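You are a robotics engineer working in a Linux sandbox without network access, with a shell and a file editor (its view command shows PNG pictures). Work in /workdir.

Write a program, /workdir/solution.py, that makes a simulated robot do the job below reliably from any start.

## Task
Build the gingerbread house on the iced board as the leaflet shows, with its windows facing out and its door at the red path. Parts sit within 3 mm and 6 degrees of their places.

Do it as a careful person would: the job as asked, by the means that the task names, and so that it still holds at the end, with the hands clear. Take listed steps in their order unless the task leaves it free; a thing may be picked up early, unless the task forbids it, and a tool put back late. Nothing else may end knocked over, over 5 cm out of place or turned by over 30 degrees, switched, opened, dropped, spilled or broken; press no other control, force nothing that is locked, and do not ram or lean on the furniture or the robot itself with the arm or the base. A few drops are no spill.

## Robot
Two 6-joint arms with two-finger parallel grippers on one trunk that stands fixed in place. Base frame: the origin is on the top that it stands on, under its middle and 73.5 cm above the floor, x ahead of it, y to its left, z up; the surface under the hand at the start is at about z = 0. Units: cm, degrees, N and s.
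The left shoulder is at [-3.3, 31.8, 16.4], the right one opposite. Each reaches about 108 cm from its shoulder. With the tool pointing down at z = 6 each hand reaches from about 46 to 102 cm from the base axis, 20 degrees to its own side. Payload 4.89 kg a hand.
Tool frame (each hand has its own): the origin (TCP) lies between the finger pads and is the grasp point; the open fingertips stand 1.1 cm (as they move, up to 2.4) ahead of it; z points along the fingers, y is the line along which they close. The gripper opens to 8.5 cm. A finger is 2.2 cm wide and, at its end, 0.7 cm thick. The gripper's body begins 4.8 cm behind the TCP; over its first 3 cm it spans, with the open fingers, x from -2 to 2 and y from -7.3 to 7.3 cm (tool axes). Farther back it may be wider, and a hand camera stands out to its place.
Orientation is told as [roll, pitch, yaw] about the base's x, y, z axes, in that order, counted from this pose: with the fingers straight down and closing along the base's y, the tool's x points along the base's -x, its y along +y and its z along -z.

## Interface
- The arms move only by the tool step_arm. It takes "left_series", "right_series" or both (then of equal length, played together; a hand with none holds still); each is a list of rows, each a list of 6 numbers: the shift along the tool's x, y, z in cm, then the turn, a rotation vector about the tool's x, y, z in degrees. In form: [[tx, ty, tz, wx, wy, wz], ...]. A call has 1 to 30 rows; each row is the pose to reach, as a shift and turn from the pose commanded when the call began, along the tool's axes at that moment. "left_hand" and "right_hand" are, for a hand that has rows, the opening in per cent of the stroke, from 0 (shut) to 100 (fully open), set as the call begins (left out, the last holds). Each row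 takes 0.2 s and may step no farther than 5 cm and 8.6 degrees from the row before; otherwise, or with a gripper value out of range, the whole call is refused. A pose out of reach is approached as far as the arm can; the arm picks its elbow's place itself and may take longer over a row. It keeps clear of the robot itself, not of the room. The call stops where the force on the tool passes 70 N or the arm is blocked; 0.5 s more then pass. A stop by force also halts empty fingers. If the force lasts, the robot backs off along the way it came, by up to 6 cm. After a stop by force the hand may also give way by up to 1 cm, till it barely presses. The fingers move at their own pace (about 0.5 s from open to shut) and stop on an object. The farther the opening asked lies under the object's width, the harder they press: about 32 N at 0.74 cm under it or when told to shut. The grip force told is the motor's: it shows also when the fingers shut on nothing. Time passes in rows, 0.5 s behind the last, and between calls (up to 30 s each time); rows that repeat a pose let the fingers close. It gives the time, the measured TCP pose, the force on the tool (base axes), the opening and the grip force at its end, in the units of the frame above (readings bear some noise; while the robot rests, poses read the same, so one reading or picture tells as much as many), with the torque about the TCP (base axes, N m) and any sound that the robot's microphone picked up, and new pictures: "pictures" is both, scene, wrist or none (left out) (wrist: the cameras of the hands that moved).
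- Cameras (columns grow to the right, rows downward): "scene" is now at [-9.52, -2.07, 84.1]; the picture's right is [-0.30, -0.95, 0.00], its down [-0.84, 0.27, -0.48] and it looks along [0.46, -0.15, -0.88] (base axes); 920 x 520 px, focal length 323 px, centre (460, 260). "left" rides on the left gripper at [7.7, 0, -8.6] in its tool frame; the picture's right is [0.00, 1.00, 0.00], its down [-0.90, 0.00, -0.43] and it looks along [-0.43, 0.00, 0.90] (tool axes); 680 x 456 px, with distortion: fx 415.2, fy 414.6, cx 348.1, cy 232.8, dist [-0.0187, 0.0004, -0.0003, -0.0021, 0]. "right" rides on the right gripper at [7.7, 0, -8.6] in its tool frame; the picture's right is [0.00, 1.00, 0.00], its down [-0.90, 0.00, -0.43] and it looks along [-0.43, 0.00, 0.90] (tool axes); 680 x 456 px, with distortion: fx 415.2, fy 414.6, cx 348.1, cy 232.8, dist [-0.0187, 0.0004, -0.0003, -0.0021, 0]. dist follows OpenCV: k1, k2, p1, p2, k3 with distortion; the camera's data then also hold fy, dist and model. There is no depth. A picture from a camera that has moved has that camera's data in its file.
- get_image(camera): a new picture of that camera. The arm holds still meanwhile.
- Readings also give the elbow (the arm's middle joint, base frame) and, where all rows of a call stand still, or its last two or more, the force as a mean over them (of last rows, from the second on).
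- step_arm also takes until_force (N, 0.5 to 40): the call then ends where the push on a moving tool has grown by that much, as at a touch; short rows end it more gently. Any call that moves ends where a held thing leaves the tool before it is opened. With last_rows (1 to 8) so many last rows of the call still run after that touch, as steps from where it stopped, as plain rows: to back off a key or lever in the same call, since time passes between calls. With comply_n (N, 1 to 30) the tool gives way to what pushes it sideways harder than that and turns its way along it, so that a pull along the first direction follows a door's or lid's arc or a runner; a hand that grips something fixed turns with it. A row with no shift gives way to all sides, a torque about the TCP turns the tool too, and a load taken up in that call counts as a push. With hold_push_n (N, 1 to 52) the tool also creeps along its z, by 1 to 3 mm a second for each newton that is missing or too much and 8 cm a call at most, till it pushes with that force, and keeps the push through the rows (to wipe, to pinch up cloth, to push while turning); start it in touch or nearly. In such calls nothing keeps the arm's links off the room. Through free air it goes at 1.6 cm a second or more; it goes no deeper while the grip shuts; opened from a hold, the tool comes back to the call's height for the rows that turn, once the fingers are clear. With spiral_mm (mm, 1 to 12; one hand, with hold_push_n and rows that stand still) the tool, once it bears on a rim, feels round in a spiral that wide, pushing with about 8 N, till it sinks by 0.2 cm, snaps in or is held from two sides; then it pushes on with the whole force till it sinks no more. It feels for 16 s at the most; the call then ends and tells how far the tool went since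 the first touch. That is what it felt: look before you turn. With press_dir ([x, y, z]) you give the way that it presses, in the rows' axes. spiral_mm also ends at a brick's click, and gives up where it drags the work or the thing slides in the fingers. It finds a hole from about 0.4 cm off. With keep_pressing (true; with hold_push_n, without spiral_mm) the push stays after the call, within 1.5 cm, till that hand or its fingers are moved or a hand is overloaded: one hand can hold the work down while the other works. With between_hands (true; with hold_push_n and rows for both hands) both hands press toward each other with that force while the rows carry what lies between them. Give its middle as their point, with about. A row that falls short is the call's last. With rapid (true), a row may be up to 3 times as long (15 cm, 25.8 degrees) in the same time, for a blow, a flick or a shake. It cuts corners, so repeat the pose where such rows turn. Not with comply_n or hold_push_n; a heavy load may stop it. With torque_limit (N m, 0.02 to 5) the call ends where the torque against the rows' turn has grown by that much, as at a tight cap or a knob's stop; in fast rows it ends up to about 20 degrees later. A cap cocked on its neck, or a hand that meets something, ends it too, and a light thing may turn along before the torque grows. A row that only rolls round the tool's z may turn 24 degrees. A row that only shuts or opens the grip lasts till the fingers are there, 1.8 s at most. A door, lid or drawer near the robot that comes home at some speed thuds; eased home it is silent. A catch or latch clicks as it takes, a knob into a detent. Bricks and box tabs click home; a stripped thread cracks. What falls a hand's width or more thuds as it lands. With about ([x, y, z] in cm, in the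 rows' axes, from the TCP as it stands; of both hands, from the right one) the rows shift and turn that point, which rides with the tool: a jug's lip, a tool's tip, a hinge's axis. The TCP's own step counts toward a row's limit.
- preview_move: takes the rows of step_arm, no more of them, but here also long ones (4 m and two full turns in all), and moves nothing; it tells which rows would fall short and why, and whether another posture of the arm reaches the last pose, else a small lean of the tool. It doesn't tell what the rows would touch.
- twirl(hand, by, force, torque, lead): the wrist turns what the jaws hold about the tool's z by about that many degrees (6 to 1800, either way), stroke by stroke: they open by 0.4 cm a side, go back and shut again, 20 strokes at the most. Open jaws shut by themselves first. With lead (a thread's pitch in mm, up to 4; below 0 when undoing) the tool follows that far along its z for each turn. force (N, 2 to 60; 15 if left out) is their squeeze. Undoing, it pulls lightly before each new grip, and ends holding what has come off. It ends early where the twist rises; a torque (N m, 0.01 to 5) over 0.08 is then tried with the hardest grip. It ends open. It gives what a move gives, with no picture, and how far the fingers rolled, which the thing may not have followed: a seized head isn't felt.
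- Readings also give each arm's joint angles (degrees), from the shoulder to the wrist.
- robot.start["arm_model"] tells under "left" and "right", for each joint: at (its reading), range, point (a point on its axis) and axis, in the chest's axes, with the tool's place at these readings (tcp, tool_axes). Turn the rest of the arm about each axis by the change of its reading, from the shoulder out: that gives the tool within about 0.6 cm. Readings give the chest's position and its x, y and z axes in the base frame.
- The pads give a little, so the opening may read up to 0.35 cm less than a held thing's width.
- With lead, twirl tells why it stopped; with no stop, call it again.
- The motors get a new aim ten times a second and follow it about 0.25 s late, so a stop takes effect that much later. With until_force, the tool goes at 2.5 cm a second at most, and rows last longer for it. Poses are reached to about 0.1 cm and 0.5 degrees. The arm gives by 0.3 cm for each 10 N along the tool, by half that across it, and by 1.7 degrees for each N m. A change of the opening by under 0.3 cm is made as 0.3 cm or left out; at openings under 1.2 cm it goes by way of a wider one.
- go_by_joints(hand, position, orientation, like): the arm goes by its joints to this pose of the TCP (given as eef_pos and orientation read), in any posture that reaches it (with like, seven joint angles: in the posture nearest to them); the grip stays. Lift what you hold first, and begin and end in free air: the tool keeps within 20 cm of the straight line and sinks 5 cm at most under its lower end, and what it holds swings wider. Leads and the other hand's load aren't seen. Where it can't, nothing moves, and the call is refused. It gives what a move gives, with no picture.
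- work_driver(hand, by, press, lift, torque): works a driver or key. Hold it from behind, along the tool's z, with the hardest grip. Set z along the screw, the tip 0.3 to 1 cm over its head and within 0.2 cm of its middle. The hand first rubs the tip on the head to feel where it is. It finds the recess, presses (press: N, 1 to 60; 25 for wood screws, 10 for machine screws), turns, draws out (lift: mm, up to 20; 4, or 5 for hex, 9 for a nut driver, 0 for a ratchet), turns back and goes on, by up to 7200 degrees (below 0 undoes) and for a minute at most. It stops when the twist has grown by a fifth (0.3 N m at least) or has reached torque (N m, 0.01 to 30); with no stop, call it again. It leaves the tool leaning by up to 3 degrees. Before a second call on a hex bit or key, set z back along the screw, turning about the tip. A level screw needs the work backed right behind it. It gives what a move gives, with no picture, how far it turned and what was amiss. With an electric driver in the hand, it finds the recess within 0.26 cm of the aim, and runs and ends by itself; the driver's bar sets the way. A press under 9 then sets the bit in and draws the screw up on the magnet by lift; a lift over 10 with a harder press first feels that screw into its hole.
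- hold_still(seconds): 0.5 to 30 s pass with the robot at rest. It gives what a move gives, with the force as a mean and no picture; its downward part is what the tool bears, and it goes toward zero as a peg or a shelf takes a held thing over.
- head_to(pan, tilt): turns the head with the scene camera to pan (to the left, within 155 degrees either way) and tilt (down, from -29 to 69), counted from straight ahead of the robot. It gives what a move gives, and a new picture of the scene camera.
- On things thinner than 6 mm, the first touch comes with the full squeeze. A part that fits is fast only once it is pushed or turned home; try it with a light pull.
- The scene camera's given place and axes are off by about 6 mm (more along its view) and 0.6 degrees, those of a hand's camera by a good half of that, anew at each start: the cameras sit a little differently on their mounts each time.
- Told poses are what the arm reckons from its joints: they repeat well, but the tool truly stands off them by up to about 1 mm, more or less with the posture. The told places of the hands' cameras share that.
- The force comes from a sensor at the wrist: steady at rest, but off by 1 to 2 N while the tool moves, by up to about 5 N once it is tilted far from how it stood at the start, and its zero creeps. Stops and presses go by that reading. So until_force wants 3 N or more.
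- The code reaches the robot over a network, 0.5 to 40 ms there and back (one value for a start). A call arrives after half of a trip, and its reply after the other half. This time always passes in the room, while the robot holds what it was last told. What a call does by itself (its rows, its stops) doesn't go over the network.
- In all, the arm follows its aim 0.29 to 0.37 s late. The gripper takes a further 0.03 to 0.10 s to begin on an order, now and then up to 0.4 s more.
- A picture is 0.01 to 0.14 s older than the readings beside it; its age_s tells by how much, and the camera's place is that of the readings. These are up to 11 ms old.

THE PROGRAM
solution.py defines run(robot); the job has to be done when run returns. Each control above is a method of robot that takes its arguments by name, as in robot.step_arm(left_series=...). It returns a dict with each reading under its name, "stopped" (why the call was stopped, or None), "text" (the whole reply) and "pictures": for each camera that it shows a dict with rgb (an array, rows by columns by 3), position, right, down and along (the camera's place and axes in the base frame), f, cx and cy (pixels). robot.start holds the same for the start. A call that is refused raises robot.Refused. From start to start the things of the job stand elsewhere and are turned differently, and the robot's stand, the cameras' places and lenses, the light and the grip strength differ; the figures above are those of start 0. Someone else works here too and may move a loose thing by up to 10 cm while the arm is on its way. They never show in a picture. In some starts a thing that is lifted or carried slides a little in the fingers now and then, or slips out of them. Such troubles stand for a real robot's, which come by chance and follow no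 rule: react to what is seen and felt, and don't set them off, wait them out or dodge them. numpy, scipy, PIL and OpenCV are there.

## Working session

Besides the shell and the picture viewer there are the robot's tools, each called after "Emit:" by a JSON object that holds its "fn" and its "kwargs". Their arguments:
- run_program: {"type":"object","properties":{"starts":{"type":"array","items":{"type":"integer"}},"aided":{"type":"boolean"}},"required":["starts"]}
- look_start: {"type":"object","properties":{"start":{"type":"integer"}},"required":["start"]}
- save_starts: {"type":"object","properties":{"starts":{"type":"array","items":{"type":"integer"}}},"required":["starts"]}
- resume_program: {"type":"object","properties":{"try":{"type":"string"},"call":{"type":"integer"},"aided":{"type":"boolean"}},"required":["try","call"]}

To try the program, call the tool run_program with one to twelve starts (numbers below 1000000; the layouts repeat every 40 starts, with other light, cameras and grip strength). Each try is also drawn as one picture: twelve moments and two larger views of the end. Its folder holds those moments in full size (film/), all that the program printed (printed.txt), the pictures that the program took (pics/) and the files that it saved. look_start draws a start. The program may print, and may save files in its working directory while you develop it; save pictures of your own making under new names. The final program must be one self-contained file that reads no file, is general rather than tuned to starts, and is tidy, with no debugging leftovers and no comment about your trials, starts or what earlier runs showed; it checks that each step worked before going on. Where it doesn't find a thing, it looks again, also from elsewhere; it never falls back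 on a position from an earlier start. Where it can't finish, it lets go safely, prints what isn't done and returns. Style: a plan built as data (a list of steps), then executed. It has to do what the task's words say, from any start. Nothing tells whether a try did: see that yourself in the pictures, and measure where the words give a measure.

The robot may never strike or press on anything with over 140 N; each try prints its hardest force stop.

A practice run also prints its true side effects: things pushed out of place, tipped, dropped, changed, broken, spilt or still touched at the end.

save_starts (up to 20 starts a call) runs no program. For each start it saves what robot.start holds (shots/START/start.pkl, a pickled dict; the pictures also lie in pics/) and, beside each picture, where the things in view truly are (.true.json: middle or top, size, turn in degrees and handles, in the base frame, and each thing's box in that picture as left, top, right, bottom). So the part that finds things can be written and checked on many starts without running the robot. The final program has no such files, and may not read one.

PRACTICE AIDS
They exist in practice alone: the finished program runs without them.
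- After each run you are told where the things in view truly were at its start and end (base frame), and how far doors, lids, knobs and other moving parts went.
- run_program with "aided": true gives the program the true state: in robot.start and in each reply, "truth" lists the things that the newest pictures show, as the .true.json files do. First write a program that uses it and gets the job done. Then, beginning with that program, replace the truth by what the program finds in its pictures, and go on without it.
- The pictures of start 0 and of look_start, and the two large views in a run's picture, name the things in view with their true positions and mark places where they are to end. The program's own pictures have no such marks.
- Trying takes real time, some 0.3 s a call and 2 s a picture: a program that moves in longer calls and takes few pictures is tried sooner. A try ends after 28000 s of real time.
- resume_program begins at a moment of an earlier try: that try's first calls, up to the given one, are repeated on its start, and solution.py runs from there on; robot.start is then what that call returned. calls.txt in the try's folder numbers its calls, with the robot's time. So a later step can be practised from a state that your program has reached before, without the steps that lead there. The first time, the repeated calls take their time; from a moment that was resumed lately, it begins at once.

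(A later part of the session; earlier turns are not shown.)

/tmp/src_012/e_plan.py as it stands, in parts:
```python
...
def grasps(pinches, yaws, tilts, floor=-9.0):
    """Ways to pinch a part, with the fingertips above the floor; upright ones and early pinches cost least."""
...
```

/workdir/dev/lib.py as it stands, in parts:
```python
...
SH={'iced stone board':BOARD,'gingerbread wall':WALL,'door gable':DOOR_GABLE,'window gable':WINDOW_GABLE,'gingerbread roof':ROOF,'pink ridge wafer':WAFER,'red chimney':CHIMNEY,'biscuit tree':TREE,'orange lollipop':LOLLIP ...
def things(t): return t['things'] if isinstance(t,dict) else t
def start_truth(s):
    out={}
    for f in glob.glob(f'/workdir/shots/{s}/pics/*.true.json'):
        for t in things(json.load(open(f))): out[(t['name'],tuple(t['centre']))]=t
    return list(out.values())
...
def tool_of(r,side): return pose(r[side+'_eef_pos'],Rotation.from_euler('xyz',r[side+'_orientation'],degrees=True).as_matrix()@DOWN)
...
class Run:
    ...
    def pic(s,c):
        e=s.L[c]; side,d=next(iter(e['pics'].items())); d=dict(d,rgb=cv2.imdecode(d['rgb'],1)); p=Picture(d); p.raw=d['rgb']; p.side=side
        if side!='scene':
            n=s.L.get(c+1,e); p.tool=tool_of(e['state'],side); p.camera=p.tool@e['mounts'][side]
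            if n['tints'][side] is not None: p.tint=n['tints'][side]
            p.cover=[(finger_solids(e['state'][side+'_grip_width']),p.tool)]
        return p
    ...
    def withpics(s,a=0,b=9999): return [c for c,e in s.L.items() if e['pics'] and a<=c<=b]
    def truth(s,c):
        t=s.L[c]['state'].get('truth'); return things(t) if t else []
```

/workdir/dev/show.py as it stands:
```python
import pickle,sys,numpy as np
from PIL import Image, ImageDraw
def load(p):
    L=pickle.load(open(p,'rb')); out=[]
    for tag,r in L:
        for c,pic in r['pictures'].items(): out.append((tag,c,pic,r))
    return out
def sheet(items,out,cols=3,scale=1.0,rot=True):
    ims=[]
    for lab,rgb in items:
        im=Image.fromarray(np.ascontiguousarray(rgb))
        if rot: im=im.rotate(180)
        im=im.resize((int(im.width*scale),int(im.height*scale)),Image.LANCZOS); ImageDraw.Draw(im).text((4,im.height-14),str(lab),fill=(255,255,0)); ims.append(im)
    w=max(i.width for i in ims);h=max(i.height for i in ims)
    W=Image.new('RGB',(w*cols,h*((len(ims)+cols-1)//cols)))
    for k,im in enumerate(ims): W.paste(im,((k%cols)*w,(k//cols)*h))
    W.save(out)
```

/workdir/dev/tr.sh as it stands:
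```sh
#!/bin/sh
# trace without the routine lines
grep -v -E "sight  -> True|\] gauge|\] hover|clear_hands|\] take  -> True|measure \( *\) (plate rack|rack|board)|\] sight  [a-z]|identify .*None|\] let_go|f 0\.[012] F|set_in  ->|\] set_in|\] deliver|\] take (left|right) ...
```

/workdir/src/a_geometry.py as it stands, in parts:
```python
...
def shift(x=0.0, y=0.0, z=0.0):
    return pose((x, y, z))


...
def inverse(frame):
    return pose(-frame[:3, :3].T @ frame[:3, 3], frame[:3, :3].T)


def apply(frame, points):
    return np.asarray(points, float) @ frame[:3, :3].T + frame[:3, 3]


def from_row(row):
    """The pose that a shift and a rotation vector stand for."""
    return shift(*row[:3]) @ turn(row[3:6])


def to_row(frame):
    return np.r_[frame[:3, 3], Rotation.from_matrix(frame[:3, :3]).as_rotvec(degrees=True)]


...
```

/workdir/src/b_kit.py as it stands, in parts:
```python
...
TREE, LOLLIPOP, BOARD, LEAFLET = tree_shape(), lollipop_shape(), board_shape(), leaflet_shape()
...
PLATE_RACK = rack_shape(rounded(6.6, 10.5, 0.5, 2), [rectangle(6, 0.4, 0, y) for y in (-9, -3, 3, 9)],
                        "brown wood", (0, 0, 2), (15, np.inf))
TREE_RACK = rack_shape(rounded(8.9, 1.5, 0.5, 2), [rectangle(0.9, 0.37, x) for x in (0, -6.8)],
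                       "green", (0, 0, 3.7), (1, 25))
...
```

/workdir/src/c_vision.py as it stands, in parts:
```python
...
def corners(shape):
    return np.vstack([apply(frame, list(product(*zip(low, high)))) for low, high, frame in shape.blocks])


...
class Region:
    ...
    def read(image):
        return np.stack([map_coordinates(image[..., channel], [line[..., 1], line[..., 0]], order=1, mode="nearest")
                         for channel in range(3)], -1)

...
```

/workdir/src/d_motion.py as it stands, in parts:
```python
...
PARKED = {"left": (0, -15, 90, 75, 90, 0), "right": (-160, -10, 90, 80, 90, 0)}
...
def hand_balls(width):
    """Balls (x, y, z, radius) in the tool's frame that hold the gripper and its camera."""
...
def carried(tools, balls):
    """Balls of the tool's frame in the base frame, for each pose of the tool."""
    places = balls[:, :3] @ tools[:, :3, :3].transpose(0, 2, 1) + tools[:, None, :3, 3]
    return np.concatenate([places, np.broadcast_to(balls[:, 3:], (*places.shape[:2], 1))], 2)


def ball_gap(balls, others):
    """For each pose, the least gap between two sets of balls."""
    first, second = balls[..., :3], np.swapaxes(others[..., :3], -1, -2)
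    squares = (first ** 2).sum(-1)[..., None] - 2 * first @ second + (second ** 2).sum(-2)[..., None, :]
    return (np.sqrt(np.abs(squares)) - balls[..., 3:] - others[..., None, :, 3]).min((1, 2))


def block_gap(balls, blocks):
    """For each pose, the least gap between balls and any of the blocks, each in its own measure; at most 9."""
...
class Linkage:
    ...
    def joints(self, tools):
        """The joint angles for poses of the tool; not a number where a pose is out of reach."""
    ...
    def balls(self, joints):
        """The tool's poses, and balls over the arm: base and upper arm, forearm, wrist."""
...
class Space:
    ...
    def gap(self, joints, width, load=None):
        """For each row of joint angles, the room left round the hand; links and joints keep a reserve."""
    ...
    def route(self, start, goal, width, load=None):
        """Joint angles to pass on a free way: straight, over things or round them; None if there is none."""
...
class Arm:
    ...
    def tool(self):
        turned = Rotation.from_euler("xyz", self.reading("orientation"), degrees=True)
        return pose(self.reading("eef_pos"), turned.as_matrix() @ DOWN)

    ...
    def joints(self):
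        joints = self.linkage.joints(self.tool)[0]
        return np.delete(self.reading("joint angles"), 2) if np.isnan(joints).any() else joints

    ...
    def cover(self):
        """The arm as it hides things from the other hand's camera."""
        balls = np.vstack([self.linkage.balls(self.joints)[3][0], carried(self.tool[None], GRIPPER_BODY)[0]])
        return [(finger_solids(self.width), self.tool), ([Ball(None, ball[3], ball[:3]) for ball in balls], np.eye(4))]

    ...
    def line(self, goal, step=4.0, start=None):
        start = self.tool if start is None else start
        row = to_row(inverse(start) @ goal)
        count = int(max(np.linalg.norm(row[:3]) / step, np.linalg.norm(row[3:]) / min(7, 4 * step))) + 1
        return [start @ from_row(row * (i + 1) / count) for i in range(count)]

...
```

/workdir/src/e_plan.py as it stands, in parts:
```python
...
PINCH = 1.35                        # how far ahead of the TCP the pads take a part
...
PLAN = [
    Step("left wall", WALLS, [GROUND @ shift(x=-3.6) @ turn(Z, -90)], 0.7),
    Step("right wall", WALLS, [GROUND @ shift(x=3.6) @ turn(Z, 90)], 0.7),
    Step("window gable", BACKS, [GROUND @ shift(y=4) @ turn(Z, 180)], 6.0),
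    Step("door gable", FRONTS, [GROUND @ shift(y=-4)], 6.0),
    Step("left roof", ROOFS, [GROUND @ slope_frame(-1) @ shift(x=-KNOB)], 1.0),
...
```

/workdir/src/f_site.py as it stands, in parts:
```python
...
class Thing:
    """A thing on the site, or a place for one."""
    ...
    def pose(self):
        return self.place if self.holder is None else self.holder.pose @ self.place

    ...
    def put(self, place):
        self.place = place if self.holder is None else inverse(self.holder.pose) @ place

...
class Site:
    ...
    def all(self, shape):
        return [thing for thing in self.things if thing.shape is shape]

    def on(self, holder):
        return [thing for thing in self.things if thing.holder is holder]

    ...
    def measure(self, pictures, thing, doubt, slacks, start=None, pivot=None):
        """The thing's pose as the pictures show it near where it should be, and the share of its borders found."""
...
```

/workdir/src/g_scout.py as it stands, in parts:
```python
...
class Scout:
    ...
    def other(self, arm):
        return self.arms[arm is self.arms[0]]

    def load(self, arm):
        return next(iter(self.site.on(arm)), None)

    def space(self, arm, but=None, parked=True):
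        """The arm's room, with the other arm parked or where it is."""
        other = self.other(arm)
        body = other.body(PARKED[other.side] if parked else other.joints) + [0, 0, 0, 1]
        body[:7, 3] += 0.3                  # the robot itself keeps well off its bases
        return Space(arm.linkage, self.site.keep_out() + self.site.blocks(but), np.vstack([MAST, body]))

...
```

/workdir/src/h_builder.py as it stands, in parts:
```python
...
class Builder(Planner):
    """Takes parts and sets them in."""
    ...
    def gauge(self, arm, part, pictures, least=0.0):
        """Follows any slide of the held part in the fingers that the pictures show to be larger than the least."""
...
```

```bash
cd /workdir && cat dev/lib.py dev/plan.py dev/zoom.py dev/see.py; grep -n "^ *\[19[0-9] " runs/022_start15/trace.txt | cut -c1-190 | head -40
```

```text
import sys,glob,json,pickle,time,os
for f in sorted(glob.glob('/workdir/src/*.py')): exec(compile(open(f).read(),f,'exec'))
from PIL import Image, ImageDraw
sys.path.insert(0,'/workdir/dev')
from show import load, sheet
np.set_printoptions(precision=3,suppress=True,linewidth=170)
SH={'iced stone board':BOARD,'gingerbread wall':WALL,'door gable':DOOR_GABLE,'window gable':WINDOW_GABLE,'gingerbread roof':ROOF,'pink ridge wafer':WAFER,'red chimney':CHIMNEY,'biscuit tree':TREE,'orange lollipop':LOLLIPOP,'gingerbread leaflet':LEAFLET}
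def things(t): return t['things'] if isinstance(t,dict) else t
def start_truth(s):
    out={}
    for f in glob.glob(f'/workdir/shots/{s}/pics/*.true.json'):
        for t in things(json.load(open(f))): out[(t['name'],tuple(t['centre']))]=t
    return list(out.values())
def tpose(t):
    sh=SH[t['name']]; c=np.array(t['centre'],float)
    if sh is LOLLIPOP: return None
    return pose([c[0],c[1],t['foot_top_z'][0]])@turn(Z,t['yaw'])
def draw(pic,scene,scale=2,box=None,marks=True):
    im=np.clip(pic.rgb,0,255).astype('u1'); im=cv2.resize(im,None,fx=scale,fy=scale,interpolation=cv2.INTER_CUBIC)
    for k,(sh,T) in enumerate(scene):
        P,px,n,a,b=borders(pic,sh,T,[(s.solids,t) for j,(s,t) in enumerate(scene) if j!=k])
        if not len(P): continue
        off,ok=find_borders(pic,px,n,a,b,2)
        for p,o,g in zip(px,off,ok):
            cv2.circle(im,tuple(np.rint((p+.5)*scale-.5).astype(int)),1,(0,255,0) if g and abs(o)<1.2 else (255,0,255),-1)
    if box is not None: im=im[int(box[1]*scale):int(box[3]*scale),int(box[0]*scale):int(box[2]*scale)]
    return im
def crop_box(pic,sh,T,pad=25):
    o=pic.pixels(apply(T,corners(sh))); return np.r_[np.maximum(o.min(0)-pad,0),np.minimum(o.max(0)+pad,pic.size)]
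COLS=np.array([(90,130,200),(255,255,255),(60,60,60),(140,70,20),(220,180,110),(255,130,200),(220,0,0),(0,200,0),(255,140,0),(255,255,0)])
def classmap(p): return (p.chances().astype('f4')@COLS).clip(0,255).astype('u1')
def tool_of(r,side): return pose(r[side+'_eef_pos'],Rotation.from_euler('xyz',r[side+'_orientation'],degrees=True).as_matrix()@DOWN)
def wpic(d,mount=None,tint=None):
    tag,c,pic,r=d; p=Picture(pic); p.tool=tool_of(r,c)
    if mount is not None: p.camera=p.tool@mount
    if tint is not None: p.tint=tint
    p.cover=[(finger_solids(r[c+'_grip_width']),p.tool)]
    return p
SH.update({'plate rack':PLATE_RACK,'tree rack':TREE_RACK})
class Run:
    def __init__(s,name): s.L={e['call']:e for e in pickle.load(open(f'/workdir/runs/{name}/log.pkl','rb'))}
    def pic(s,c):
        e=s.L[c]; side,d=next(iter(e['pics'].items())); d=dict(d,rgb=cv2.imdecode(d['rgb'],1)); p=Picture(d); p.raw=d['rgb']; p.side=side
        if side!='scene':
            n=s.L.get(c+1,e); p.tool=tool_of(e['state'],side); p.camera=p.tool@e['mounts'][side]
            if n['tints'][side] is not None: p.tint=n['tints'][side]
            p.cover=[(finger_solids(e['state'][side+'_grip_width']),p.tool)]
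        return p
    def scene(s,c): return [(SH[n],T) for n,T,h in s.L[c]['things']]
    def withpics(s,a=0,b=9999): return [c for c,e in s.L.items() if e['pics'] and a<=c<=b]
    def truth(s,c):
        t=s.L[c]['state'].get('truth'); return things(t) if t else []
exec(open('/workdir/dev/lib.py').read())
class FakeRobot:
    def __init__(s,n): s.start=pickle.load(open(f'/workdir/shots/{n}/start.pkl','rb'))
def set_arm(b,arm,q):
    T=arm.linkage.chain(q)[0][0]; b.link.state[arm.side+'_eef_pos']=T[:3,3]; b.link.state[arm.side+'_orientation']=Rotation.from_matrix(T[:3,:3]@DOWN).as_euler('xyz',degrees=True)
def world(n):
    b=Builder(FakeRobot(n)); T=start_truth(n); S=b.site
    extra=json.load(open('/workdir/dev/layouts.json')) if os.path.exists('/workdir/dev/layouts.json') else {}
    T=extra.get(str(n),T)
    w=min([t['centre'] for t in T if t['name']=='gingerbread wall']); S.bench=shift(w[0]+9,w[1])@turn(Z,-90)
    for sh,P in ((PLATE_RACK,S.bench),(TREE_RACK,shift(w[0]+20,w[1]-47)@turn(Z,-90))): S.add(Thing(sh,P))
    for t in T:
        sh=SH.get(t['name']); kind=next((s.kind for s in PLAN if s.kind.shape is sh),None)
        if sh is LOLLIPOP:
            P=turn(Z,t['yaw'])@kind.rest; S.things.append(Thing(sh,shift(*t['centre'][:2])@pose(P[:3,2]*[1.6,1.6,0])@P,None,kind))
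        elif sh in(BOARD,LEAFLET,ROOF,WAFER,CHIMNEY): S.things.append(Thing(sh,tpose(t),None,kind))
    if not S.all(LEAFLET): S.things.append(Thing(LEAFLET,S.bench@shift(22,24)))
    for a in b.arms:
        set_arm(b,a,PARKED[a.side]); a.calibrated=True
    return b
def tilt(T): return np.degrees(np.arccos(np.clip(-T[2,2],-1,1)))
def play(b,st,watch=True):
    out=[]
    for k in range(3):
        try: moves=b.choose(st)
        except Setback as e: out.append('FAIL:'+st.name); break
        for m in moves:
            G=m.grasp.place; o=b.other(m.arm); final=m.goal.holder is b.board
            if m is moves[0]: set_arm(b,o,PARKED[o.side])
            q=m.arm.linkage.joints([m.part.pose@G@shift(z=-7.5),(pose((m.part.depth+HOVER)*m.part.way_out) if m is moves[0] else shift())@m.part.pose@G,(pose((m.goal.depth+HOVER)*m.goal.way_out) if m is moves[-1] else shift())@m.goal.pose@G,m.goal.pose@G@shift(z=-7.5)])
            r='' if b.space(m.arm,None,False).route(m.arm.joints,q[0],m.grasp.grip.opening) else 'NOROUTE1'
            t0=tilt(m.part.pose@G); set_arm(b,o,PARKED[o.side])
            r+='' if b.space(m.arm,m.part).route(q[1],q[2],m.grasp.grip.width,load_balls(m.part.shape,inverse(G))) else 'NOROUTE2'
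            set_arm(b,m.arm,q[2]); b.link.state[m.arm.side+'_grip_width']=m.grasp.grip.width; m.part.go(m.part.at(inverse(G),m.arm))
            if final and watch:
                V=b.lookouts(m.arm,m.part,m.goal.pose)
                if not V: r+='!BLIND'
                else: r+=''
            out.append(f"{'' if final else 'STAGE' if m is moves[-1] else f'RELAY{m.goal.middle.round()}'}{m.arm.side[0]}{m.cost:.1f}/{t0:.0f}{r}")
        set_arm(b,m.arm,q[3]); m.part.go(m.goal); m.part.step=st if final else None
        if final: break
    return out
if __name__=='__main__':
  for n in map(int,sys.argv[1:]):
    b=world(n); out=[]; t0=time.process_time()
    for st in PLAN: out+=play(b,st) if [p for p in b.site.all(st.kind.shape) if p.step is None] else ['-']
    print(n,f'{time.process_time()-t0:.0f}s',' '.join(out),flush=True)
# zoom.py name run:call ... : crops round the held (or named) part, with the model's edges after that call
exec(open('/workdir/dev/lib.py').read())
ims=[]
for x in sys.argv[2:]:
    run,c=x.split(':'); R=Run(run); 
    for c in map(int,c.split(',')):
        p=R.pic(c); n=min(k for k in R.L if k>c and not (R.L[k]['pics'] and k==c+1 and R.L[k]['stack']==R.L[c]['stack']))
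        th=[t for t in R.L[c]['things'] if sys.argv[1] in t[0]]; th=[t for t in th if t[2] in('left','right')] or th
        name,T,h=th[0]; sh=SH[name]; box=crop_box(p,sh,T,30); s=min(380/(box[2:]-box[:2]).max(),6)
        im=draw(p,[(sh,T)],s,box); ims.append((f'{run[4:]} {c} {p.side}',im))
sheet(ims,'/tmp/a.png',4,1,False)
# see.py run [o] calls...   (o: overlay the model)
exec(open('/workdir/dev/lib.py').read())
R=Run(sys.argv[1]); a=sys.argv[2:]; over=a[0]=='o'; a=a[over:]; C=[]
for x in a: C+=R.withpics(*map(int,x.split('-'))) if '-' in x else [int(x)]
C=[c for c in C if R.L[c]["pics"]]; ims=[]
for c in C:
    p=R.pic(c); im=draw(p,R.scene(c),1) if over else p.raw
    ims.append((f"{c} {p.side} {'/'.join(R.L[c]['stack'][-2:])}",im if p.side=='scene' else im[::-1,::-1]))
n=len(ims); sheet(ims,'/tmp/a.png',2 if n<=4 else 3 if n<=9 else 4,1.2 if n<=2 else 1 if n<=4 else .8 if n<=9 else .62,False)
356:        [190 575s]   . left w 1.47 f 5.4 F [2.3, -2.1, -2.3] z 10.97  
357:        [190 575s]   TRUE held off (tool) [ 0.01 -0.01  0.17] yaw -89.0 tilt 40 vs <41.76,-18.39,8.20 h-89.2 t39.9>
358:      [190 575s] lower left roof <41.75,-18.37,8.17 h-88.8 t39.9> [ 0.01 -0.64  0.77] .. -> 0.03 
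359:      [190 575s] let_go left 
360:        [191 576s]   . left w 3.03 f 0.1 F [2.6, -1.4, -2.6] z 10.9  
361:      [193 580s] measure () board -> (<41.67,-14.94,-0.04 h-88.9 t0.2> 0.90) 
362:    [194 581s] set_in  -> ( ) 
363:    [194 581s] measure ( ) roof -> (<41.74,-18.18,8.28 h-90.2 t38.8> 0.83) 
364:    [194 581s] NOTED roof <41.74,-18.18,8.28 h-90.2 t38.8> right roof (array([ 0.05, -0.13, -0.24]), -89.0, 40)
365:[194 581s] do ridge wafer
366:  [194 581s] clear_hands 
367:  [194 581s] choose ridge wafer -> (Move(2.31 right wafer <20.19,-9.39,-0.02 h137.9 t0.0> grasp2.2<0.00,0.00,2.70 h90.0 t0.0> to wafer<41.69,-15.00,11.01 h91.1 t0.2>)) cpu1.0
368:  [194 581s] take right wafer grasp2.2<0.00,0.00,2.70 h90.0 t0.0>
369:  [194 581s] SETBACK in take found no free way for the right arm
370:  [194 581s] clear_hands 
371:  [194 581s] choose ridge wafer -> (Move(2.72 right wafer <20.19,-9.39,-0.02 h137.9 t0.0> grasp2.2<0.00,1.50,2.70 h90.0 t0.0> to wafer<41.69,-15.00,11.01 h91.1 t0.2>)) 
372:  [194 581s] take right wafer grasp2.2<0.00,1.50,2.70 h90.0 t0.0>
373:  [194 581s] SETBACK in take found no free way for the right arm
374:  [194 581s] clear_hands 
375:  [194 581s] choose ridge wafer -> (Move(2.99 right wafer <20.19,-9.39,-0.02 h137.9 t0.0> grasp2.2<0.00,-0.35,2.90 h90.0 t15.0> to wafer<41.69,-15.00,11.01 h91.1 t0.2>)) 
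376:  [194 581s] take right wafer grasp2.2<0.00,-0.35,2.90 h90.0 t15.0>
377:  [194 581s] SETBACK in take found no free way for the right arm
378:  [194 581s] clear_hands 
379:  [194 581s] choose ridge wafer -> (Move(3.10 right wafer <20.19,-9.39,-0.02 h137.9 t0.0> grasp2.2<0.00,-1.50,2.70 h90.0 t0.0> to wafer<41.69,-15.00,11.01 h91.1 t0.2>)) 
380:  [194 581s] take right wafer grasp2.2<0.00,-1.50,2.70 h90.0 t0.0>
381:  [194 581s] SETBACK in take found no free way for the right arm
382:  [194 581s] clear_hands 
383:  [194 581s] choose ridge wafer -> (Move(3.11 left wafer <20.19,-9.39,-0.02 h137.9 t0.0> grasp2.2<0.00,0.00,2.70 h-90.0 t0.0> to wafer<41.69,-15.00,11.01 h91.1 t0.2>)) 
384:  [194 581s] take left wafer grasp2.2<0.00,0.00,2.70 h-90.0 t0.0>
385:  [194 581s] SETBACK in take found no free way for the left arm
386:  [194 581s] clear_hands 
387:  [194 581s] choose ridge wafer -> (Move(3.11 left wafer <20.19,-9.39,-0.02 h137.9 t0.0> grasp2.2<0.00,0.00,2.70 h90.0 t0.0> to wafer<41.69,-15.00,11.01 h91.1 t0.2>)) cpu1.0
388:  [194 581s] take left wafer grasp2.2<0.00,0.00,2.70 h90.0 t0.0>
389:  [194 581s] SETBACK in take found no free way for the left arm
390:  [194 581s] clear_hands 
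391:  [194 581s] choose ridge wafer -> (Move(3.40 right wafer <20.19,-9.39,-0.02 h137.9 t0.0> grasp2.2<0.00,1.15,2.90 h90.0 t15.0> to wafer<41.69,-15.00,11.01 h91.1 t0.2>)) 
392:  [194 581s] take right wafer grasp2.2<0.00,1.15,2.90 h90.0 t15.0>
393:  [194 581s] SETBACK in take found no free way for the right arm
394:  [194 581s] clear_hands 
395:  [194 581s] choose ridge wafer -> (Move(3.51 left wafer <20.19,-9.39,-0.02 h137.9 t0.0> grasp2.2<0.00,1.50,2.70 h90.0 t0.0> to wafer<41.69,-15.00,11.01 h91.1 t0.2>)) cpu1.0
```

```bash
cd /workdir && cat >> dev/lib.py <<'EOF'
class FakeRobot0:
    def __init__(s,n): s.start=pickle.load(open(f'/workdir/shots/{n}/start.pkl','rb'))
def restore(R,c,n=0):
    """A Builder in the state logged at call c (parts held by racks or board are given their true holders)."""
    b=Builder(FakeRobot0(n)); e=R.L[c]; b.link.state=dict(e['state'],pictures={}); S=b.site; S.bench=e['bench']
    for a in b.arms: a.mount=e['mounts'][a.side]; a.calibrated=True
    for name,T,h in e['things']:
        sh=SH[name]; S.things.append(Thing(sh,T,None,next((s.kind for s in PLAN if s.kind.shape is sh),None)))
    for t,(name,T,h) in zip(S.things,e['things']):
        if h: t.holder=b.arms[h=='right'] if h in('left','right') else S.all(SH[h])[0]; t.put(T)
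    return b
EOF
cat > /tmp/t.py <<'EOF'
exec(open('/workdir/dev/lib.py').read())
R=Run('022_start15'); b=restore(R,194)
for a in b.arms:
    sp=b.space(a,None,False); q=a.joints; print(a.side,q,a.width,a.tool[:3,3],sp.gap(q,a.width))
    tools,upper,fore,wrist=a.linkage.balls(q); hand=carried(tools,hand_balls(a.width))
    print(' blocks',block_gap(hand,sp.blocks),block_gap(np.hstack([upper[:,10:],fore,wrist]),sp.blocks)-1,'rest',[ball_gap(x,sp.rest)-1.4 for x in (upper[:,5:],fore,wrist,hand)],ball_gap(np.hstack([wrist,hand]),upper[:,:15])-2.3,ball_gap(hand,fore)-2.3)
    t=time.time(); print(sp.route(q,np.array(PARKED[a.side],float),a.width),time.time()-t)
    for d in (Z,-a.tool[:3,2],X,-X,Y,-Y):
        print('  ',d,sp.gap(a.linkage.joints(np.array([pose(k*d)@a.tool for k in range(0,20,2)])),a.width).round(1))
EOF
python /tmp/t.py
```

```text
left [ 61.53   54.33   36.649  67.078 118.131  47.285] 3.03 [ 39.63 -24.19  16.94] [3.763]
 blocks [6.051] [8.] rest [array([6.742]), array([4.928]), array([6.851]), array([16.629])] [34.918] [3.763]
None 6.2148659229278564
   [0. 0. 1.] [  3.8   3.8   2.9   0.9  -1.1  -1.3 -99.  -99.  -99.  -99. ]
   [-0.244 -0.539  0.806] [  3.8   3.8   1.6 -99.  -99.  -99.  -99.  -99.  -99.  -99. ]
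   [1. 0. 0.] [  3.8   3.7   2.4   1.1  -0.1  -0.   -5.  -99.  -99.  -99. ]
   [-1. -0. -0.] [ 3.8  3.8  3.9  3.9  3.9  2.1  0.4 -1.3 -3.  -4.7]
   [0. 1. 0.] [ 3.8  3.7  3.7  2.9  1.8  0.7 -1.1 -2.5 -3.3 -3.1]
   [-0. -1. -0.] [  3.8   3.7  -1.5 -99.  -99.  -99.  -99.  -99.  -99.  -99. ]
right [ 27.536  15.798  69.146  72.278  97.911 148.515] 8.49 [50.22 -7.59 35.16] [4.928]
 blocks [7.028] [8.] rest [array([9.46]), array([6.851]), array([11.262]), array([4.928])] [31.269] [5.669]
None 6.49899435043335
   [0. 0. 1.] [ 4.9  4.8  5.1  5.6  5.7  4.8  2.8  0.8 -1.2 -3.2]
   [0.129 0.222 0.966] [  4.9   5.3   5.7   5.7   5.7   4.7   3.1   1.   -0.4 -99. ]
   [1. 0. 0.] [ 4.9  5.7  5.4  4.6  3.5  1.9  0.2 -1.6 -3.5 -5.4]
   [-1. -0. -0.] [ 4.9  3.2  1.3 -0.4 -1.9 -3.2 -5.2 -7.  -5.9 -7.1]
   [0. 1. 0.] [ 4.9  5.7  5.7  5.5  4.3  3.   1.6  0.2 -1.1 -2.3]
   [-0. -1. -0.] [ 4.9  3.8  3.   2.   1.   0.3 -0.9 -2.7 -4.2 -5.1]
```

```bash
cd /workdir && dev/tr.sh 022_start6 170 | awk '/do lollipop/{f=1} f' | grep -v "TRUE\|measure\| \. \|fit_held" | head -60
```

```text
[298 816s] do lollipop
[298 816s] choose lollipop -> (Move(1.61 right lollipop <30.70,-42.23,1.10 h30.9 t83.8> grasp2.2<0.00,1.55,0.90 h90.0 t45.0> to lollipop<34.62,-25.38,5.67 h178.6 t0.1>)) 
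[301 833s] lollipop -> (<31.16,-42.64,1.10 h32.1 t86.2> 0.79) 
[302 836s] lollipop -> (<31.20,-42.67,1.10 h32.3 t86.3> 0.76) 
[303 839s] lollipop -> (<31.22,-42.67,1.10 h32.6 t86.4> 0.77) 
[315 872s] lower right lollipop <34.67,-25.32,5.66 h178.6 t0.1> [0. 0. 1.] .. -> 0.24 
[321 880s] lower right lollipop <34.67,-25.32,5.66 h178.6 t0.1> [0. 0. 1.] .. -> 0.33 
[327 888s] lower right lollipop <34.55,-25.32,5.66 h178.6 t0.1> [0. 0. 1.] .. -> 0.96 
[333 899s] lower right lollipop <34.79,-25.32,5.66 h178.6 t0.1> [0. 0. 1.] .. -> 0.96 
[339 911s] lower right lollipop <34.66,-25.44,5.66 h178.6 t0.1> [0. 0. 1.] .. -> 0.95 
[345 922s] lower right lollipop <34.67,-25.20,5.66 h178.6 t0.1> [0. 0. 1.] .. -> 0.93 
[351 935s] lower right lollipop <34.42,-25.31,5.66 h178.6 t0.1> [0. 0. 1.] .. -> 0.95 
[357 948s] lower right lollipop <34.92,-25.33,5.66 h178.6 t0.1> [0. 0. 1.] .. -> 0.94 
[363 960s] lower right lollipop <34.66,-25.57,5.66 h178.6 t0.1> [0. 0. 1.] .. -> 0.96 
[369 972s] lower right lollipop <34.67,-25.07,5.66 h178.6 t0.1> [0. 0. 1.] .. -> 0.84 
[371 975s] SETBACK in set_in the lollipop does not go in
[371 975s] lay_down right lollipop lollipop<21.24,-19.25,1.10 h135.0 t85.0>
[376 995s] lower right lollipop <21.24,-19.25,1.10 h135.0 t85.0> [0. 0. 1.] .. -> 0.93 
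[380 1001s] choose lollipop -> (Move(1.49 right lollipop <21.24,-19.25,1.10 h135.0 t85.0> grasp2.2<0.00,1.70,0.72 h90.0 t55.0> to lollipop<34.67,-25.32,5.66 h178.6 t0.1>)
[382 1006s] lollipop -> (<21.08,-19.30,1.10 h134.8 t86.3> 0.45) 
[382 1006s] identify whole -> (<20.44,-20.00,1.09 h133.7 t85.0> 0.53) 
[383 1009s] lollipop -> (<20.43,-19.94,1.09 h134.0 t88.3> 0.81) 
[384 1013s] lollipop -> (<20.38,-19.98,1.09 h134.2 t89.4> 0.65) 
[397 1046s] lower right lollipop <34.65,-25.23,5.63 h178.6 t0.1> [-0. -0. 1.] .. -> 0.21 
[403 1054s] lower right lollipop <34.65,-25.23,5.63 h178.6 t0.1> [-0. -0. 1.] .. -> 0.24 
[409 1061s] lower right lollipop <34.53,-25.22,5.63 h178.6 t0.1> [-0. -0. 1.] .. -> 0.73 
[415 1074s] lower right lollipop <34.77,-25.23,5.63 h178.6 t0.1> [-0. -0. 1.] .. -> 0.80 
[421 1086s] lower right lollipop <34.65,-25.35,5.63 h178.6 t0.1> [-0. -0. 1.] .. -> 0.79 
[427 1097s] lower right lollipop <34.65,-25.11,5.63 h178.6 t0.1> [-0. -0. 1.] .. -> 0.92 
[433 1109s] lower right lollipop <34.40,-25.22,5.63 h178.6 t0.1> [-0. -0. 1.] .. -> 0.91 
[439 1122s] lower right lollipop <34.90,-25.23,5.63 h178.6 t0.1> [-0. -0. 1.] .. -> 0.90 
[445 1136s] lower right lollipop <34.64,-25.48,5.63 h178.6 t0.1> [-0. -0. 1.] .. -> 0.23 
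[451 1144s] lollipop -> (<34.69,-25.06,5.83 h178.6 t1.8> 0.60) 
[451 1144s] NOTED lollipop <34.69,-25.06,5.83 h178.6 t1.8> lollipop (array([ 0.02, 0.12, -0.08]), -172.0, 9)
[451 1144s] withdraw 
[457 1161s] VERDICT ['left roof off 0.89 tilt 1 yaw 11', 'left tree off 0.79 tilt 17 yaw 0', 'lollipop off 0.36 tilt 9 yaw 0']
```

```bash
cd /workdir && cat > /tmp/t.py <<'EOF'
exec(open('/workdir/dev/lib.py').read())
R=Run('022_start6')
last={}
for c in range(296,400):
    for t in R.truth(c):
        if t['name'].split()[-1] in('roof','tree'):
            k=(t['name'].split()[-1],tuple(np.round(np.array(t['centre'])/4)))
            v=(tuple(t['centre']),t['tilt'],t['yaw'])
            if last.get(k)!=v: print(c,R.L[c]['stack'][-2:],k[0],v)
            last[k]=v
b=restore(R,376); a=b.arms[1]; part=b.site.on(a)[0]
print(a.tool, part.pose)
sp=b.space(a,part,False)
print(sp.gap(a.linkage.joints(np.array(a.line(a.tool@shift(z=-7.5),1.5))),3.6))
for c in range(371,381): e=R.L[c]; print(c,e['stack'][-1:],e['side'],e['state']['right_eef_pos'],e['state']['right_orientation'],e['state']['right_contact_force'],e['state']['stopped'])
EOF
python /tmp/t.py
```

```text
296 ['do', 'retrieve'] roof ((40.6, -21.1, 8.9), 40, -92.0)
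296 ['do', 'retrieve'] roof ((40.8, -12.8, 8.9), 40, 88.0)
296 ['do', 'retrieve'] tree ((43.4, -26.1, 4.7), 0, -91.0)
296 ['do', 'retrieve'] tree ((36.4, -7.9, 4.7), 0, -91.0)
380 ['lay_down', 'let_go'] roof ((40.7, -21.1, 8.9), 40, -91.0)
380 ['lay_down', 'let_go'] roof ((41.3, -12.4, 9.4), 41, 88.0)
380 ['lay_down', 'let_go'] tree ((37.2, -7.9, 4.6), 17, -91.0)
381 ['do', 'take'] roof ((40.5, -21.0, 8.9), 40, -91.0)
381 ['do', 'take'] roof ((41.1, -12.1, 9.0), 41, 78.0)
381 ['do', 'take'] tree ((37.3, -7.9, 4.6), 17, -91.0)
396 ['set_in', 'lower'] tree ((37.2, -7.9, 4.6), 17, -91.0)
[[ -0.37   -0.671  -0.642  21.83 ]
 [ -0.338   0.741  -0.579 -18.68 ]
 [  0.865   0.003  -0.502   2.59 ]
 [  0.      0.      0.      1.   ]] [[ -0.708   0.063   0.703  21.151]
 [  0.706   0.065   0.706 -19.256]
 [ -0.001   0.996  -0.09    2.029]
 [  0.      0.      0.      1.   ]]
[-0.038  0.158  0.279 -0.02  -0.806 -1.23 ]
371 ['set_in'] right [34.75, -25.92, 10.17] [3.7, -35.1, 86.7] [1.5, -0.9, 1.3] None
372 ['lay_down'] left [34.75, -25.92, 10.17] [3.7, -35.1, 86.7] [1.5, -0.9, 1.4] None
373 ['lay_down'] left [34.75, -25.92, 10.17] [3.7, -35.1, 86.7] [1.5, -1.0, 1.4] None
374 ['lay_down'] right [21.93, -18.67, 4.68] [0.7, 59.4, 42.7] [-0.3, -1.5, -1.7] None
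375 ['lower'] right [21.95, -18.65, 2.47] [0.3, 59.9, 42.4] [-0.4, -2.0, -0.8] stopped in row 17 (right hand): the force on the tool changed by as much as was asked; the commanded pose now lies on the row's line, as far along as the tool got
376 ['lower'] right [21.83, -18.68, 2.59] [0.3, 59.9, 42.4] [-0.3, -1.8, -1.7] None
377 ['let_go'] right [21.88, -18.69, 2.59] [0.4, 59.9, 42.4] [-0.2, -1.4, -1.4] None
378 ['let_go'] right [21.88, -18.69, 2.58] [0.4, 59.9, 42.4] [-0.6, -1.7, -1.6] None
379 ['let_go'] right [21.9, -18.68, 2.58] [0.4, 59.9, 42.4] [-0.2, -1.7, -1.7] None
380 ['let_go'] right [26.73, -14.35, 6.39] [0.3, 59.8, 42.3] [-1.2, -1.8, -1.8] None
```

```bash
cd /workdir && ls runs | tail -40 | tr '\n' ' '; cat > /tmp/t.py <<'EOF'
exec(open('/workdir/dev/lib.py').read())
for r in sorted(os.listdir('runs')):
    if not os.path.exists(f'runs/{r}/log.pkl') or int(r[:3])<17: continue
    try: R=Run(r)
    except Exception as e: print(r,e); continue
    C=[c for c in R.withpics() if any('lolli' in t[0] and t[2] in('left','right') for t in R.L[c].get('things',[])) and 'set_in' in R.L[c]['stack']]
    if C: print(r,[(c,R.L[c]['stack'][-1][:4],next(iter(R.L[c]['pics']))[0]) for c in C[:8]],len(C))
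EOF
python /tmp/t.py
```

```text
013_start3 013_start6 013_start8 014_start0 014_start1 014_start10 014_start13 014_start17 014_start20 014_start23 014_start3 014_start4 014_start5 014_start6 014_start8 015_start23 016_start23 017_start6 018_start11 019_start31 020_start1 020_start3 021_start1 022_start0 022_start13 022_start15 022_start3 022_start6 022_start8 023_start3 024_start3 025_start3 026_start3 027_start3 028_start6 029_start23 030_start6 031_start6 032_start6 033_start6 021_start1 [(265, 'hove', 'r'), (266, 'post', 'l'), (267, 'set_', 'r')] 3
022_start0 [(318, 'hove', 'r'), (319, 'post', 'l'), (320, 'set_', 'r'), (325, 'set_', 'l'), (326, 'set_', 'r')] 5
022_start3 [(265, 'hove', 'r'), (266, 'post', 'l'), (267, 'set_', 'r'), (272, 'set_', 'l'), (273, 'set_', 'r'), (278, 'set_', 'l'), (279, 'set_', 'r'), (284, 'set_', 'l')] 26
022_start6 [(309, 'hove', 'r'), (311, 'post', 'l'), (312, 'set_', 'r'), (317, 'set_', 'l'), (318, 'set_', 'r'), (323, 'set_', 'l'), (324, 'set_', 'r'), (329, 'set_', 'l')] 40
022_start8 [(329, 'hove', 'r'), (330, 'post', 'l'), (331, 'set_', 'r'), (336, 'set_', 'l'), (337, 'set_', 'r'), (342, 'set_', 'l'), (343, 'set_', 'r'), (348, 'set_', 'l')] 11
```

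```bash
cd /workdir && python dev/zoom.py lolli 021_start1:266,267 022_start0:319,320 022_start3:266,267 022_start6:311,312,393,394 022_start8:330,331
```

```text
(no output)
```

View /tmp/a.png

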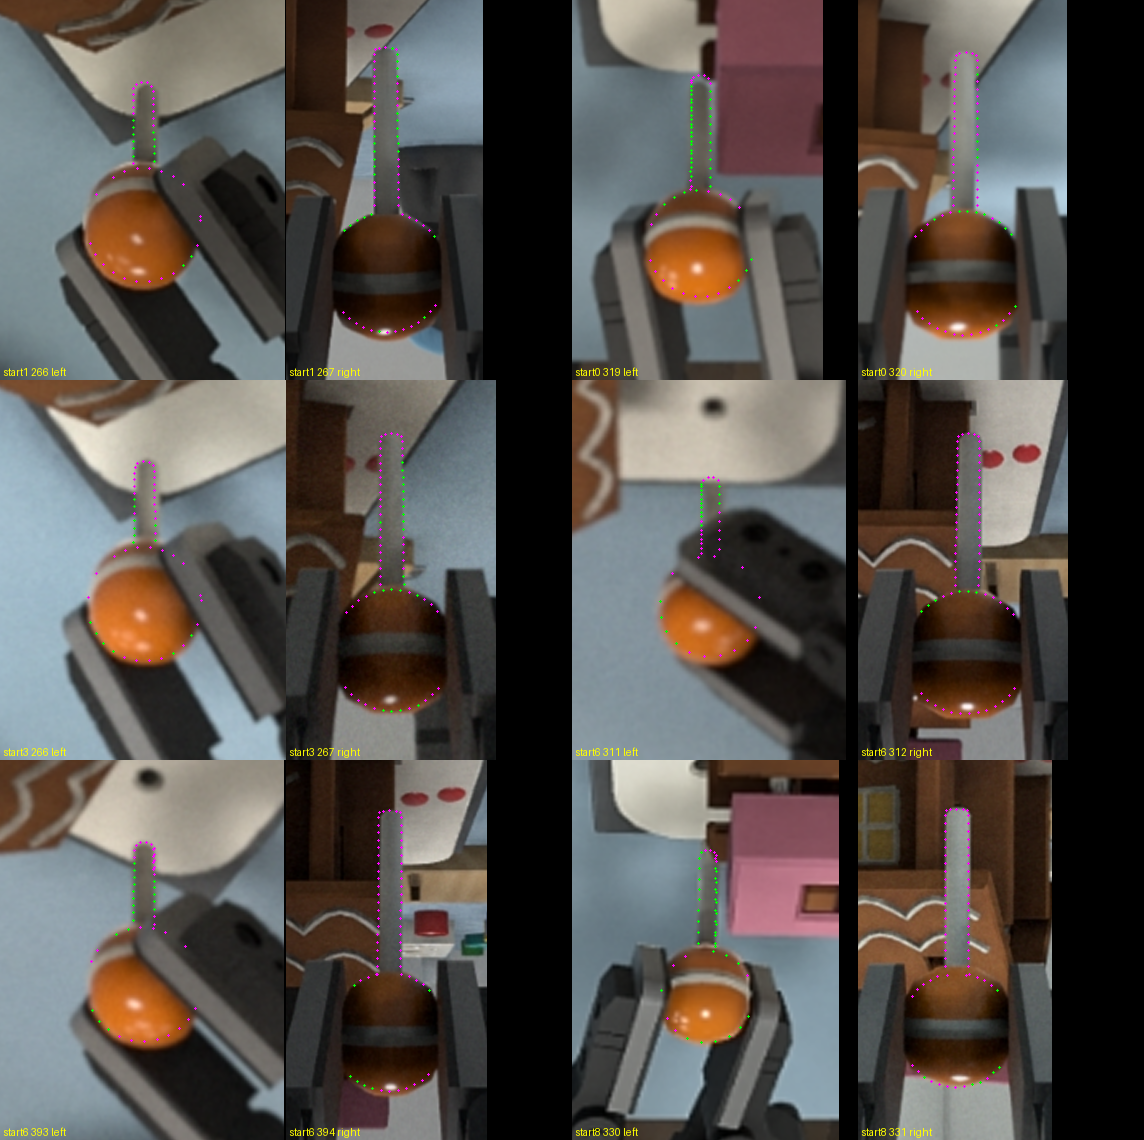

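```bash
cd /workdir && cat > dev/gset.py <<'EOF'
# collects first-attempt gauge events of logged runs into dev/gset.pkl
exec(open('/workdir/dev/lib.py').read())
out=[]
for r in sorted(os.listdir('runs')):
    if not os.path.exists(f'runs/{r}/log.pkl') or int(r[:3])<14 or 22<int(r[:3])<34: continue
    try: R=Run(r)
    except Exception as e: continue
    for c in R.withpics():
        e=R.L[c]
        if 'things' not in e or 'bench' not in e or not e['stack'] or e['stack'][-1]!='post_watcher' or c+1 not in R.L or not R.L[c+1]['pics']: continue
        held=[t for t in e['things'] if t[2] in('left','right')]
        if not held: continue
        name,T,h=held[0]; cs=corners(SH[name]); mid=apply(T,(cs.min(0)+cs.max(0))/2)
        near=[t for k in (c,c+1) for t in R.truth(k) if t['name']==name]
        t=min(near,key=lambda t:np.linalg.norm(t['centre']-mid)) if near else None
        tool=tool_of(e['state'],h)
        out.append(dict(run=r,c=c,L={k:R.L[k] for k in (c,c+1,c+2) if k in R.L},name=name,side=h,true=t,off=None if t is None else (t['centre']-mid)@tool[:3,:3],
             dt=None if t is None else t['tilt']-np.degrees(np.arccos(min(1,abs(T[2,2]))))))
pickle.dump(out,open('dev/gset.pkl','wb'))
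for n in SH:
    E=[e for e in out if e['name']==n]
    if E: print(n,len(E),' | '.join(f"{e['run'][1:3]}s{e['run'][9:]}:{e['c']} {np.round(e['off'][[0,2]],2)} {e['dt']:.0f}" for e in E if e['true'] and (np.abs(e['off']).max()>.2 or abs(e['dt'])>2)))
EOF
python dev/gset.py; ls -la dev/gset.pkl; python - <<'EOF'
exec(open('/workdir/dev/lib.py').read())
print([t for t in start_truth(0) if 'lolli' in t['name']][0]); R=Run('022_start0'); print([t for t in R.truth(326) if 'lolli' in t['name']]); print(R.L[320]['state']['right_grip_width'],R.L[320]['state']['right_finger_force'])
EOF
```

```text
gingerbread wall 14 22s15:51 [0.02 0.56] -0 | 22s15:89 [0.15 0.16] 4 | 22s3:37 [-0.04  0.55] -0
door gable 7 22s15:129 [0.04 0.2 ] -1
window gable 7 
gingerbread roof 13 
pink ridge wafer 6 
red chimney 6 
biscuit tree 32 22s13:355 [-0.05 -0.04] 4 | 22s13:531 [ 0.36 -0.41] 6 | 22s13:792 [-0.21  0.12] 6 | 22s13:812 [-0.05  0.27] 2 | 22s13:963 [ 0.21 -0.18] 3 | 22s3:232 [-0.02  1.45] -0 | 22s6:202 [-0.05  0.17] 3
orange lollipop 7 21s1:266 [-0.07 -0.09] 3 | 22s8:330 [-0.15  0.26] 7
-rw-r--r-- 1 agent agent 81916987 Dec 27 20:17 dev/gset.pkl
{'name': 'orange lollipop', 'centre': [59.3, -41.4, 1.2], 'size': [2.2, 2.2, 5.4], 'yaw': -156.0, 'tilt': 95, 'foot_top_z': [-0.5, 2.9], 'box': [-4, 310, 40, 340]}
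[{'name': 'orange lollipop', 'centre': [32.3, -23.6, 7.8], 'size': [2.2, 2.2, 5.4], 'yaw': -144.0, 'tilt': 2, 'foot_top_z': [5.0, 10.6]}]
2.12 9.1
```

```bash
cd /workdir && cat > dev/gev.py <<'EOF'
# gev.py part [nperturb] : evaluates the gauge on dev/gset.pkl
exec(open('/workdir/dev/lib.py').read())
def event(e):
    R=Run.__new__(Run); R.L=e['L']; c=e['c']; b=restore(R,c+1); arm=b.arms[e['side']=='right']; w=b.other(arm); part=b.site.on(arm)[0]; part.grasp=part.kind.grasps[0]
    p,q=R.pic(c),R.pic(c+1); p.cover=p.cover+arm.cover()
    holder=min([t for t in b.site.things if t.shape in(BOARD,PLATE_RACK,TREE_RACK)],key=lambda t:np.linalg.norm(t.middle-part.middle))
    seen,share=b.site.measure([p],holder,(0.15,0.15,0.12,0.15,0.15,0.3),(0.3,))
    if share>.42: p.camera=holder.pose@inverse(seen)@p.camera
    return b,arm,part,[p,q]
def foot(part,T): return apply(T,corners(part.shape)[:,2].min()*Z)
def err(arm,part,ref):
    A=arm.tool[:3,:3]; d=(foot(part,part.pose)-foot(part,ref)); r=to_row(inverse(arm.tool)@part.pose@inverse(ref)@arm.tool)
    return np.linalg.norm(d[:2]),d[2],r[4]
E=pickle.load(open('/workdir/dev/gset.pkl','rb'))
if __name__=='__main__':
  N=int(sys.argv[2]) if len(sys.argv)>2 else 3; rng=np.random.default_rng(1); allr=[]
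  for e in [e for e in E if sys.argv[1] in e['name']][::int(sys.argv[3]) if len(sys.argv)>3 else 1]:
    b,arm,part,pics=event(e); ref=part.pose; pinch=arm.tool@shift(z=PINCH); t=time.process_time()
    b.gauge(arm,part,pics); s='%.2f %5.2f %5.1f'%err(arm,part,ref); slid=e['true'] and (np.abs(e['off']).max()>.2 or abs(e['dt'])>2)
    if slid: ref=part.pose
    out=[]
    for k in range(N):
        row=[0,0,0,0,rng.choice([-8,8]),0] if k%2==0 else [0,0,0,0,0,0]
        P=pinch@from_row(row)@inverse(pinch)@ref
        if k%2 or k==2: P=shift(z=rng.uniform(.25,1.1))@P
        part.put(P); b.gauge(arm,part,pics); out.append(err(arm,part,ref))
    allr+=out
    print(f"{e['run'][1:3]}s{e['run'][9:]}:{e['c']}".ljust(10),s,'SLID '+str(np.round(e['off'][[0,2]],2))+' %.0f'%e['dt'] if slid else '','|',' | '.join('%.2f %5.2f %5.1f'%o for o in out),'%.0fs'%((time.process_time()-t)/(N+1)),flush=True)
  a=np.abs(allr); print('perturbed: foot ok',(a[:,0]<.15).mean().round(2),'z ok',(a[:,1]<.15).mean().round(2),'pitch ok',(a[:,2]<2.5).mean().round(2))
EOF
(python dev/gev.py lolli 3 > /tmp/o1 2>&1 &) ; python dev/gev.py tree 3 2; cat /tmp/o1
```

```text
21s1:214   0.06  0.06  -1.4  | 0.09  0.07  -2.3 | 0.07  0.05  -1.4 | 0.02  0.07  -0.3 0s
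22s0:260   0.03 -0.00  -0.6  | 0.03 -0.01  -0.7 | 0.05  0.01  -1.2 | 0.05  0.01  -1.5 0s
22s13:203  0.10  0.05   0.8  | 0.16  0.07  -3.8 | 0.11  0.14  -3.3 | 0.02 -0.04   2.4 0s
22s13:292  0.03  0.01   0.3  | 0.10  0.04  -2.0 | 0.03  0.02   0.3 | 0.03  0.02   0.4 0s
22s13:374  0.05  0.08   1.3  | 0.07  0.09   1.9 | 0.06  0.09   1.4 | 0.02  0.08   0.4 0s
22s13:468  0.13  0.13  -1.9  | 0.17  0.13  -3.1 | 0.17  0.10   0.3 | 0.19  0.12  -2.8 0s
22s13:554  0.12  0.03   0.5  | 0.09  0.04   0.7 | 0.11  0.04  -1.2 | 0.20  0.02  -3.6 0s
22s13:641  0.01  0.06  -0.5  | 0.00  0.09  -1.0 | 0.01  0.08  -0.7 | 0.01  0.09  -0.9 0s
22s13:727  0.11  0.07   1.7  | 0.14  0.08   2.4 | 0.11  0.07   1.7 | 0.14  0.08   2.4 0s
22s13:812  0.01 -0.23  -0.3 SLID [-0.05  0.27] 2 | 0.01 -0.01  -0.0 | 0.01  0.04  -0.1 | 0.01  0.02  -0.3 0s
22s13:898  0.12  0.04   0.2  | 0.13  0.07  -2.3 | 0.08  0.07   0.3 | 0.11  0.06   0.1 0s
22s13:984  0.17  0.04   0.3  | 0.14  0.04  -1.7 | 0.11  0.16   1.6 | 0.18  0.15   2.7 0s
22s3:201   0.03 -0.03   2.2  | 0.13 -0.04   3.1 | 0.04 -0.03   2.3 | 0.03 -0.03   2.2 0s
22s6:202   0.05 -0.11   0.8 SLID [-0.05  0.17] 3 | 0.06  0.02  -1.9 | 0.00  0.00   0.1 | 0.07  0.02  -2.1 0s
22s6:281   0.01  0.05  -2.3  | 0.71  0.11  -8.8 | 0.12  0.40   0.4 | 0.14 -0.22   8.1 0s
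22s8:257   0.07 -0.03  -2.3  | 0.34  0.04   7.2 | 0.08 -0.03  -2.5 | 0.70  0.65   9.6 0s
perturbed: foot ok 0.81 z ok 0.9 pitch ok 0.77
21s1:266   0.03  0.15   0.1 SLID [-0.07 -0.09] 3 | 0.52  0.04 -14.9 | 0.00  1.06  -0.0 | 0.18  0.09   6.8 1s
22s0:319   0.23 -0.04   3.9  | 0.28 -0.04   4.6 | 0.12  0.08   0.5 | 0.12  0.07  -0.9 1s
22s3:266   0.48  0.07   1.2  | 0.19  0.08  -6.4 | 0.19  0.08  -6.1 | 1.25  0.26  17.5 1s
22s3:344   0.08 -0.02   1.1  | 0.36  0.19  -7.6 | 0.19  0.07   1.5 | 0.40 -0.01  -3.5 1s
22s6:311   0.23  0.10  -2.4  | 1.23  0.18   9.0 | 0.00  0.92   0.0 | 0.03  0.09   0.5 0s
22s6:393   0.26  0.02  -4.0  | 0.49  0.11 -12.3 | 0.18  0.12  -0.5 | 0.29  0.10  -5.4 1s
22s8:330   0.35 -0.04  -5.1 SLID [-0.15  0.26] 7 | 0.06  0.00   1.5 | 0.03  0.05   2.5 | 0.59  1.06  -8.0 1s
perturbed: foot ok 0.33 z ok 0.71 pitch ok 0.38
```

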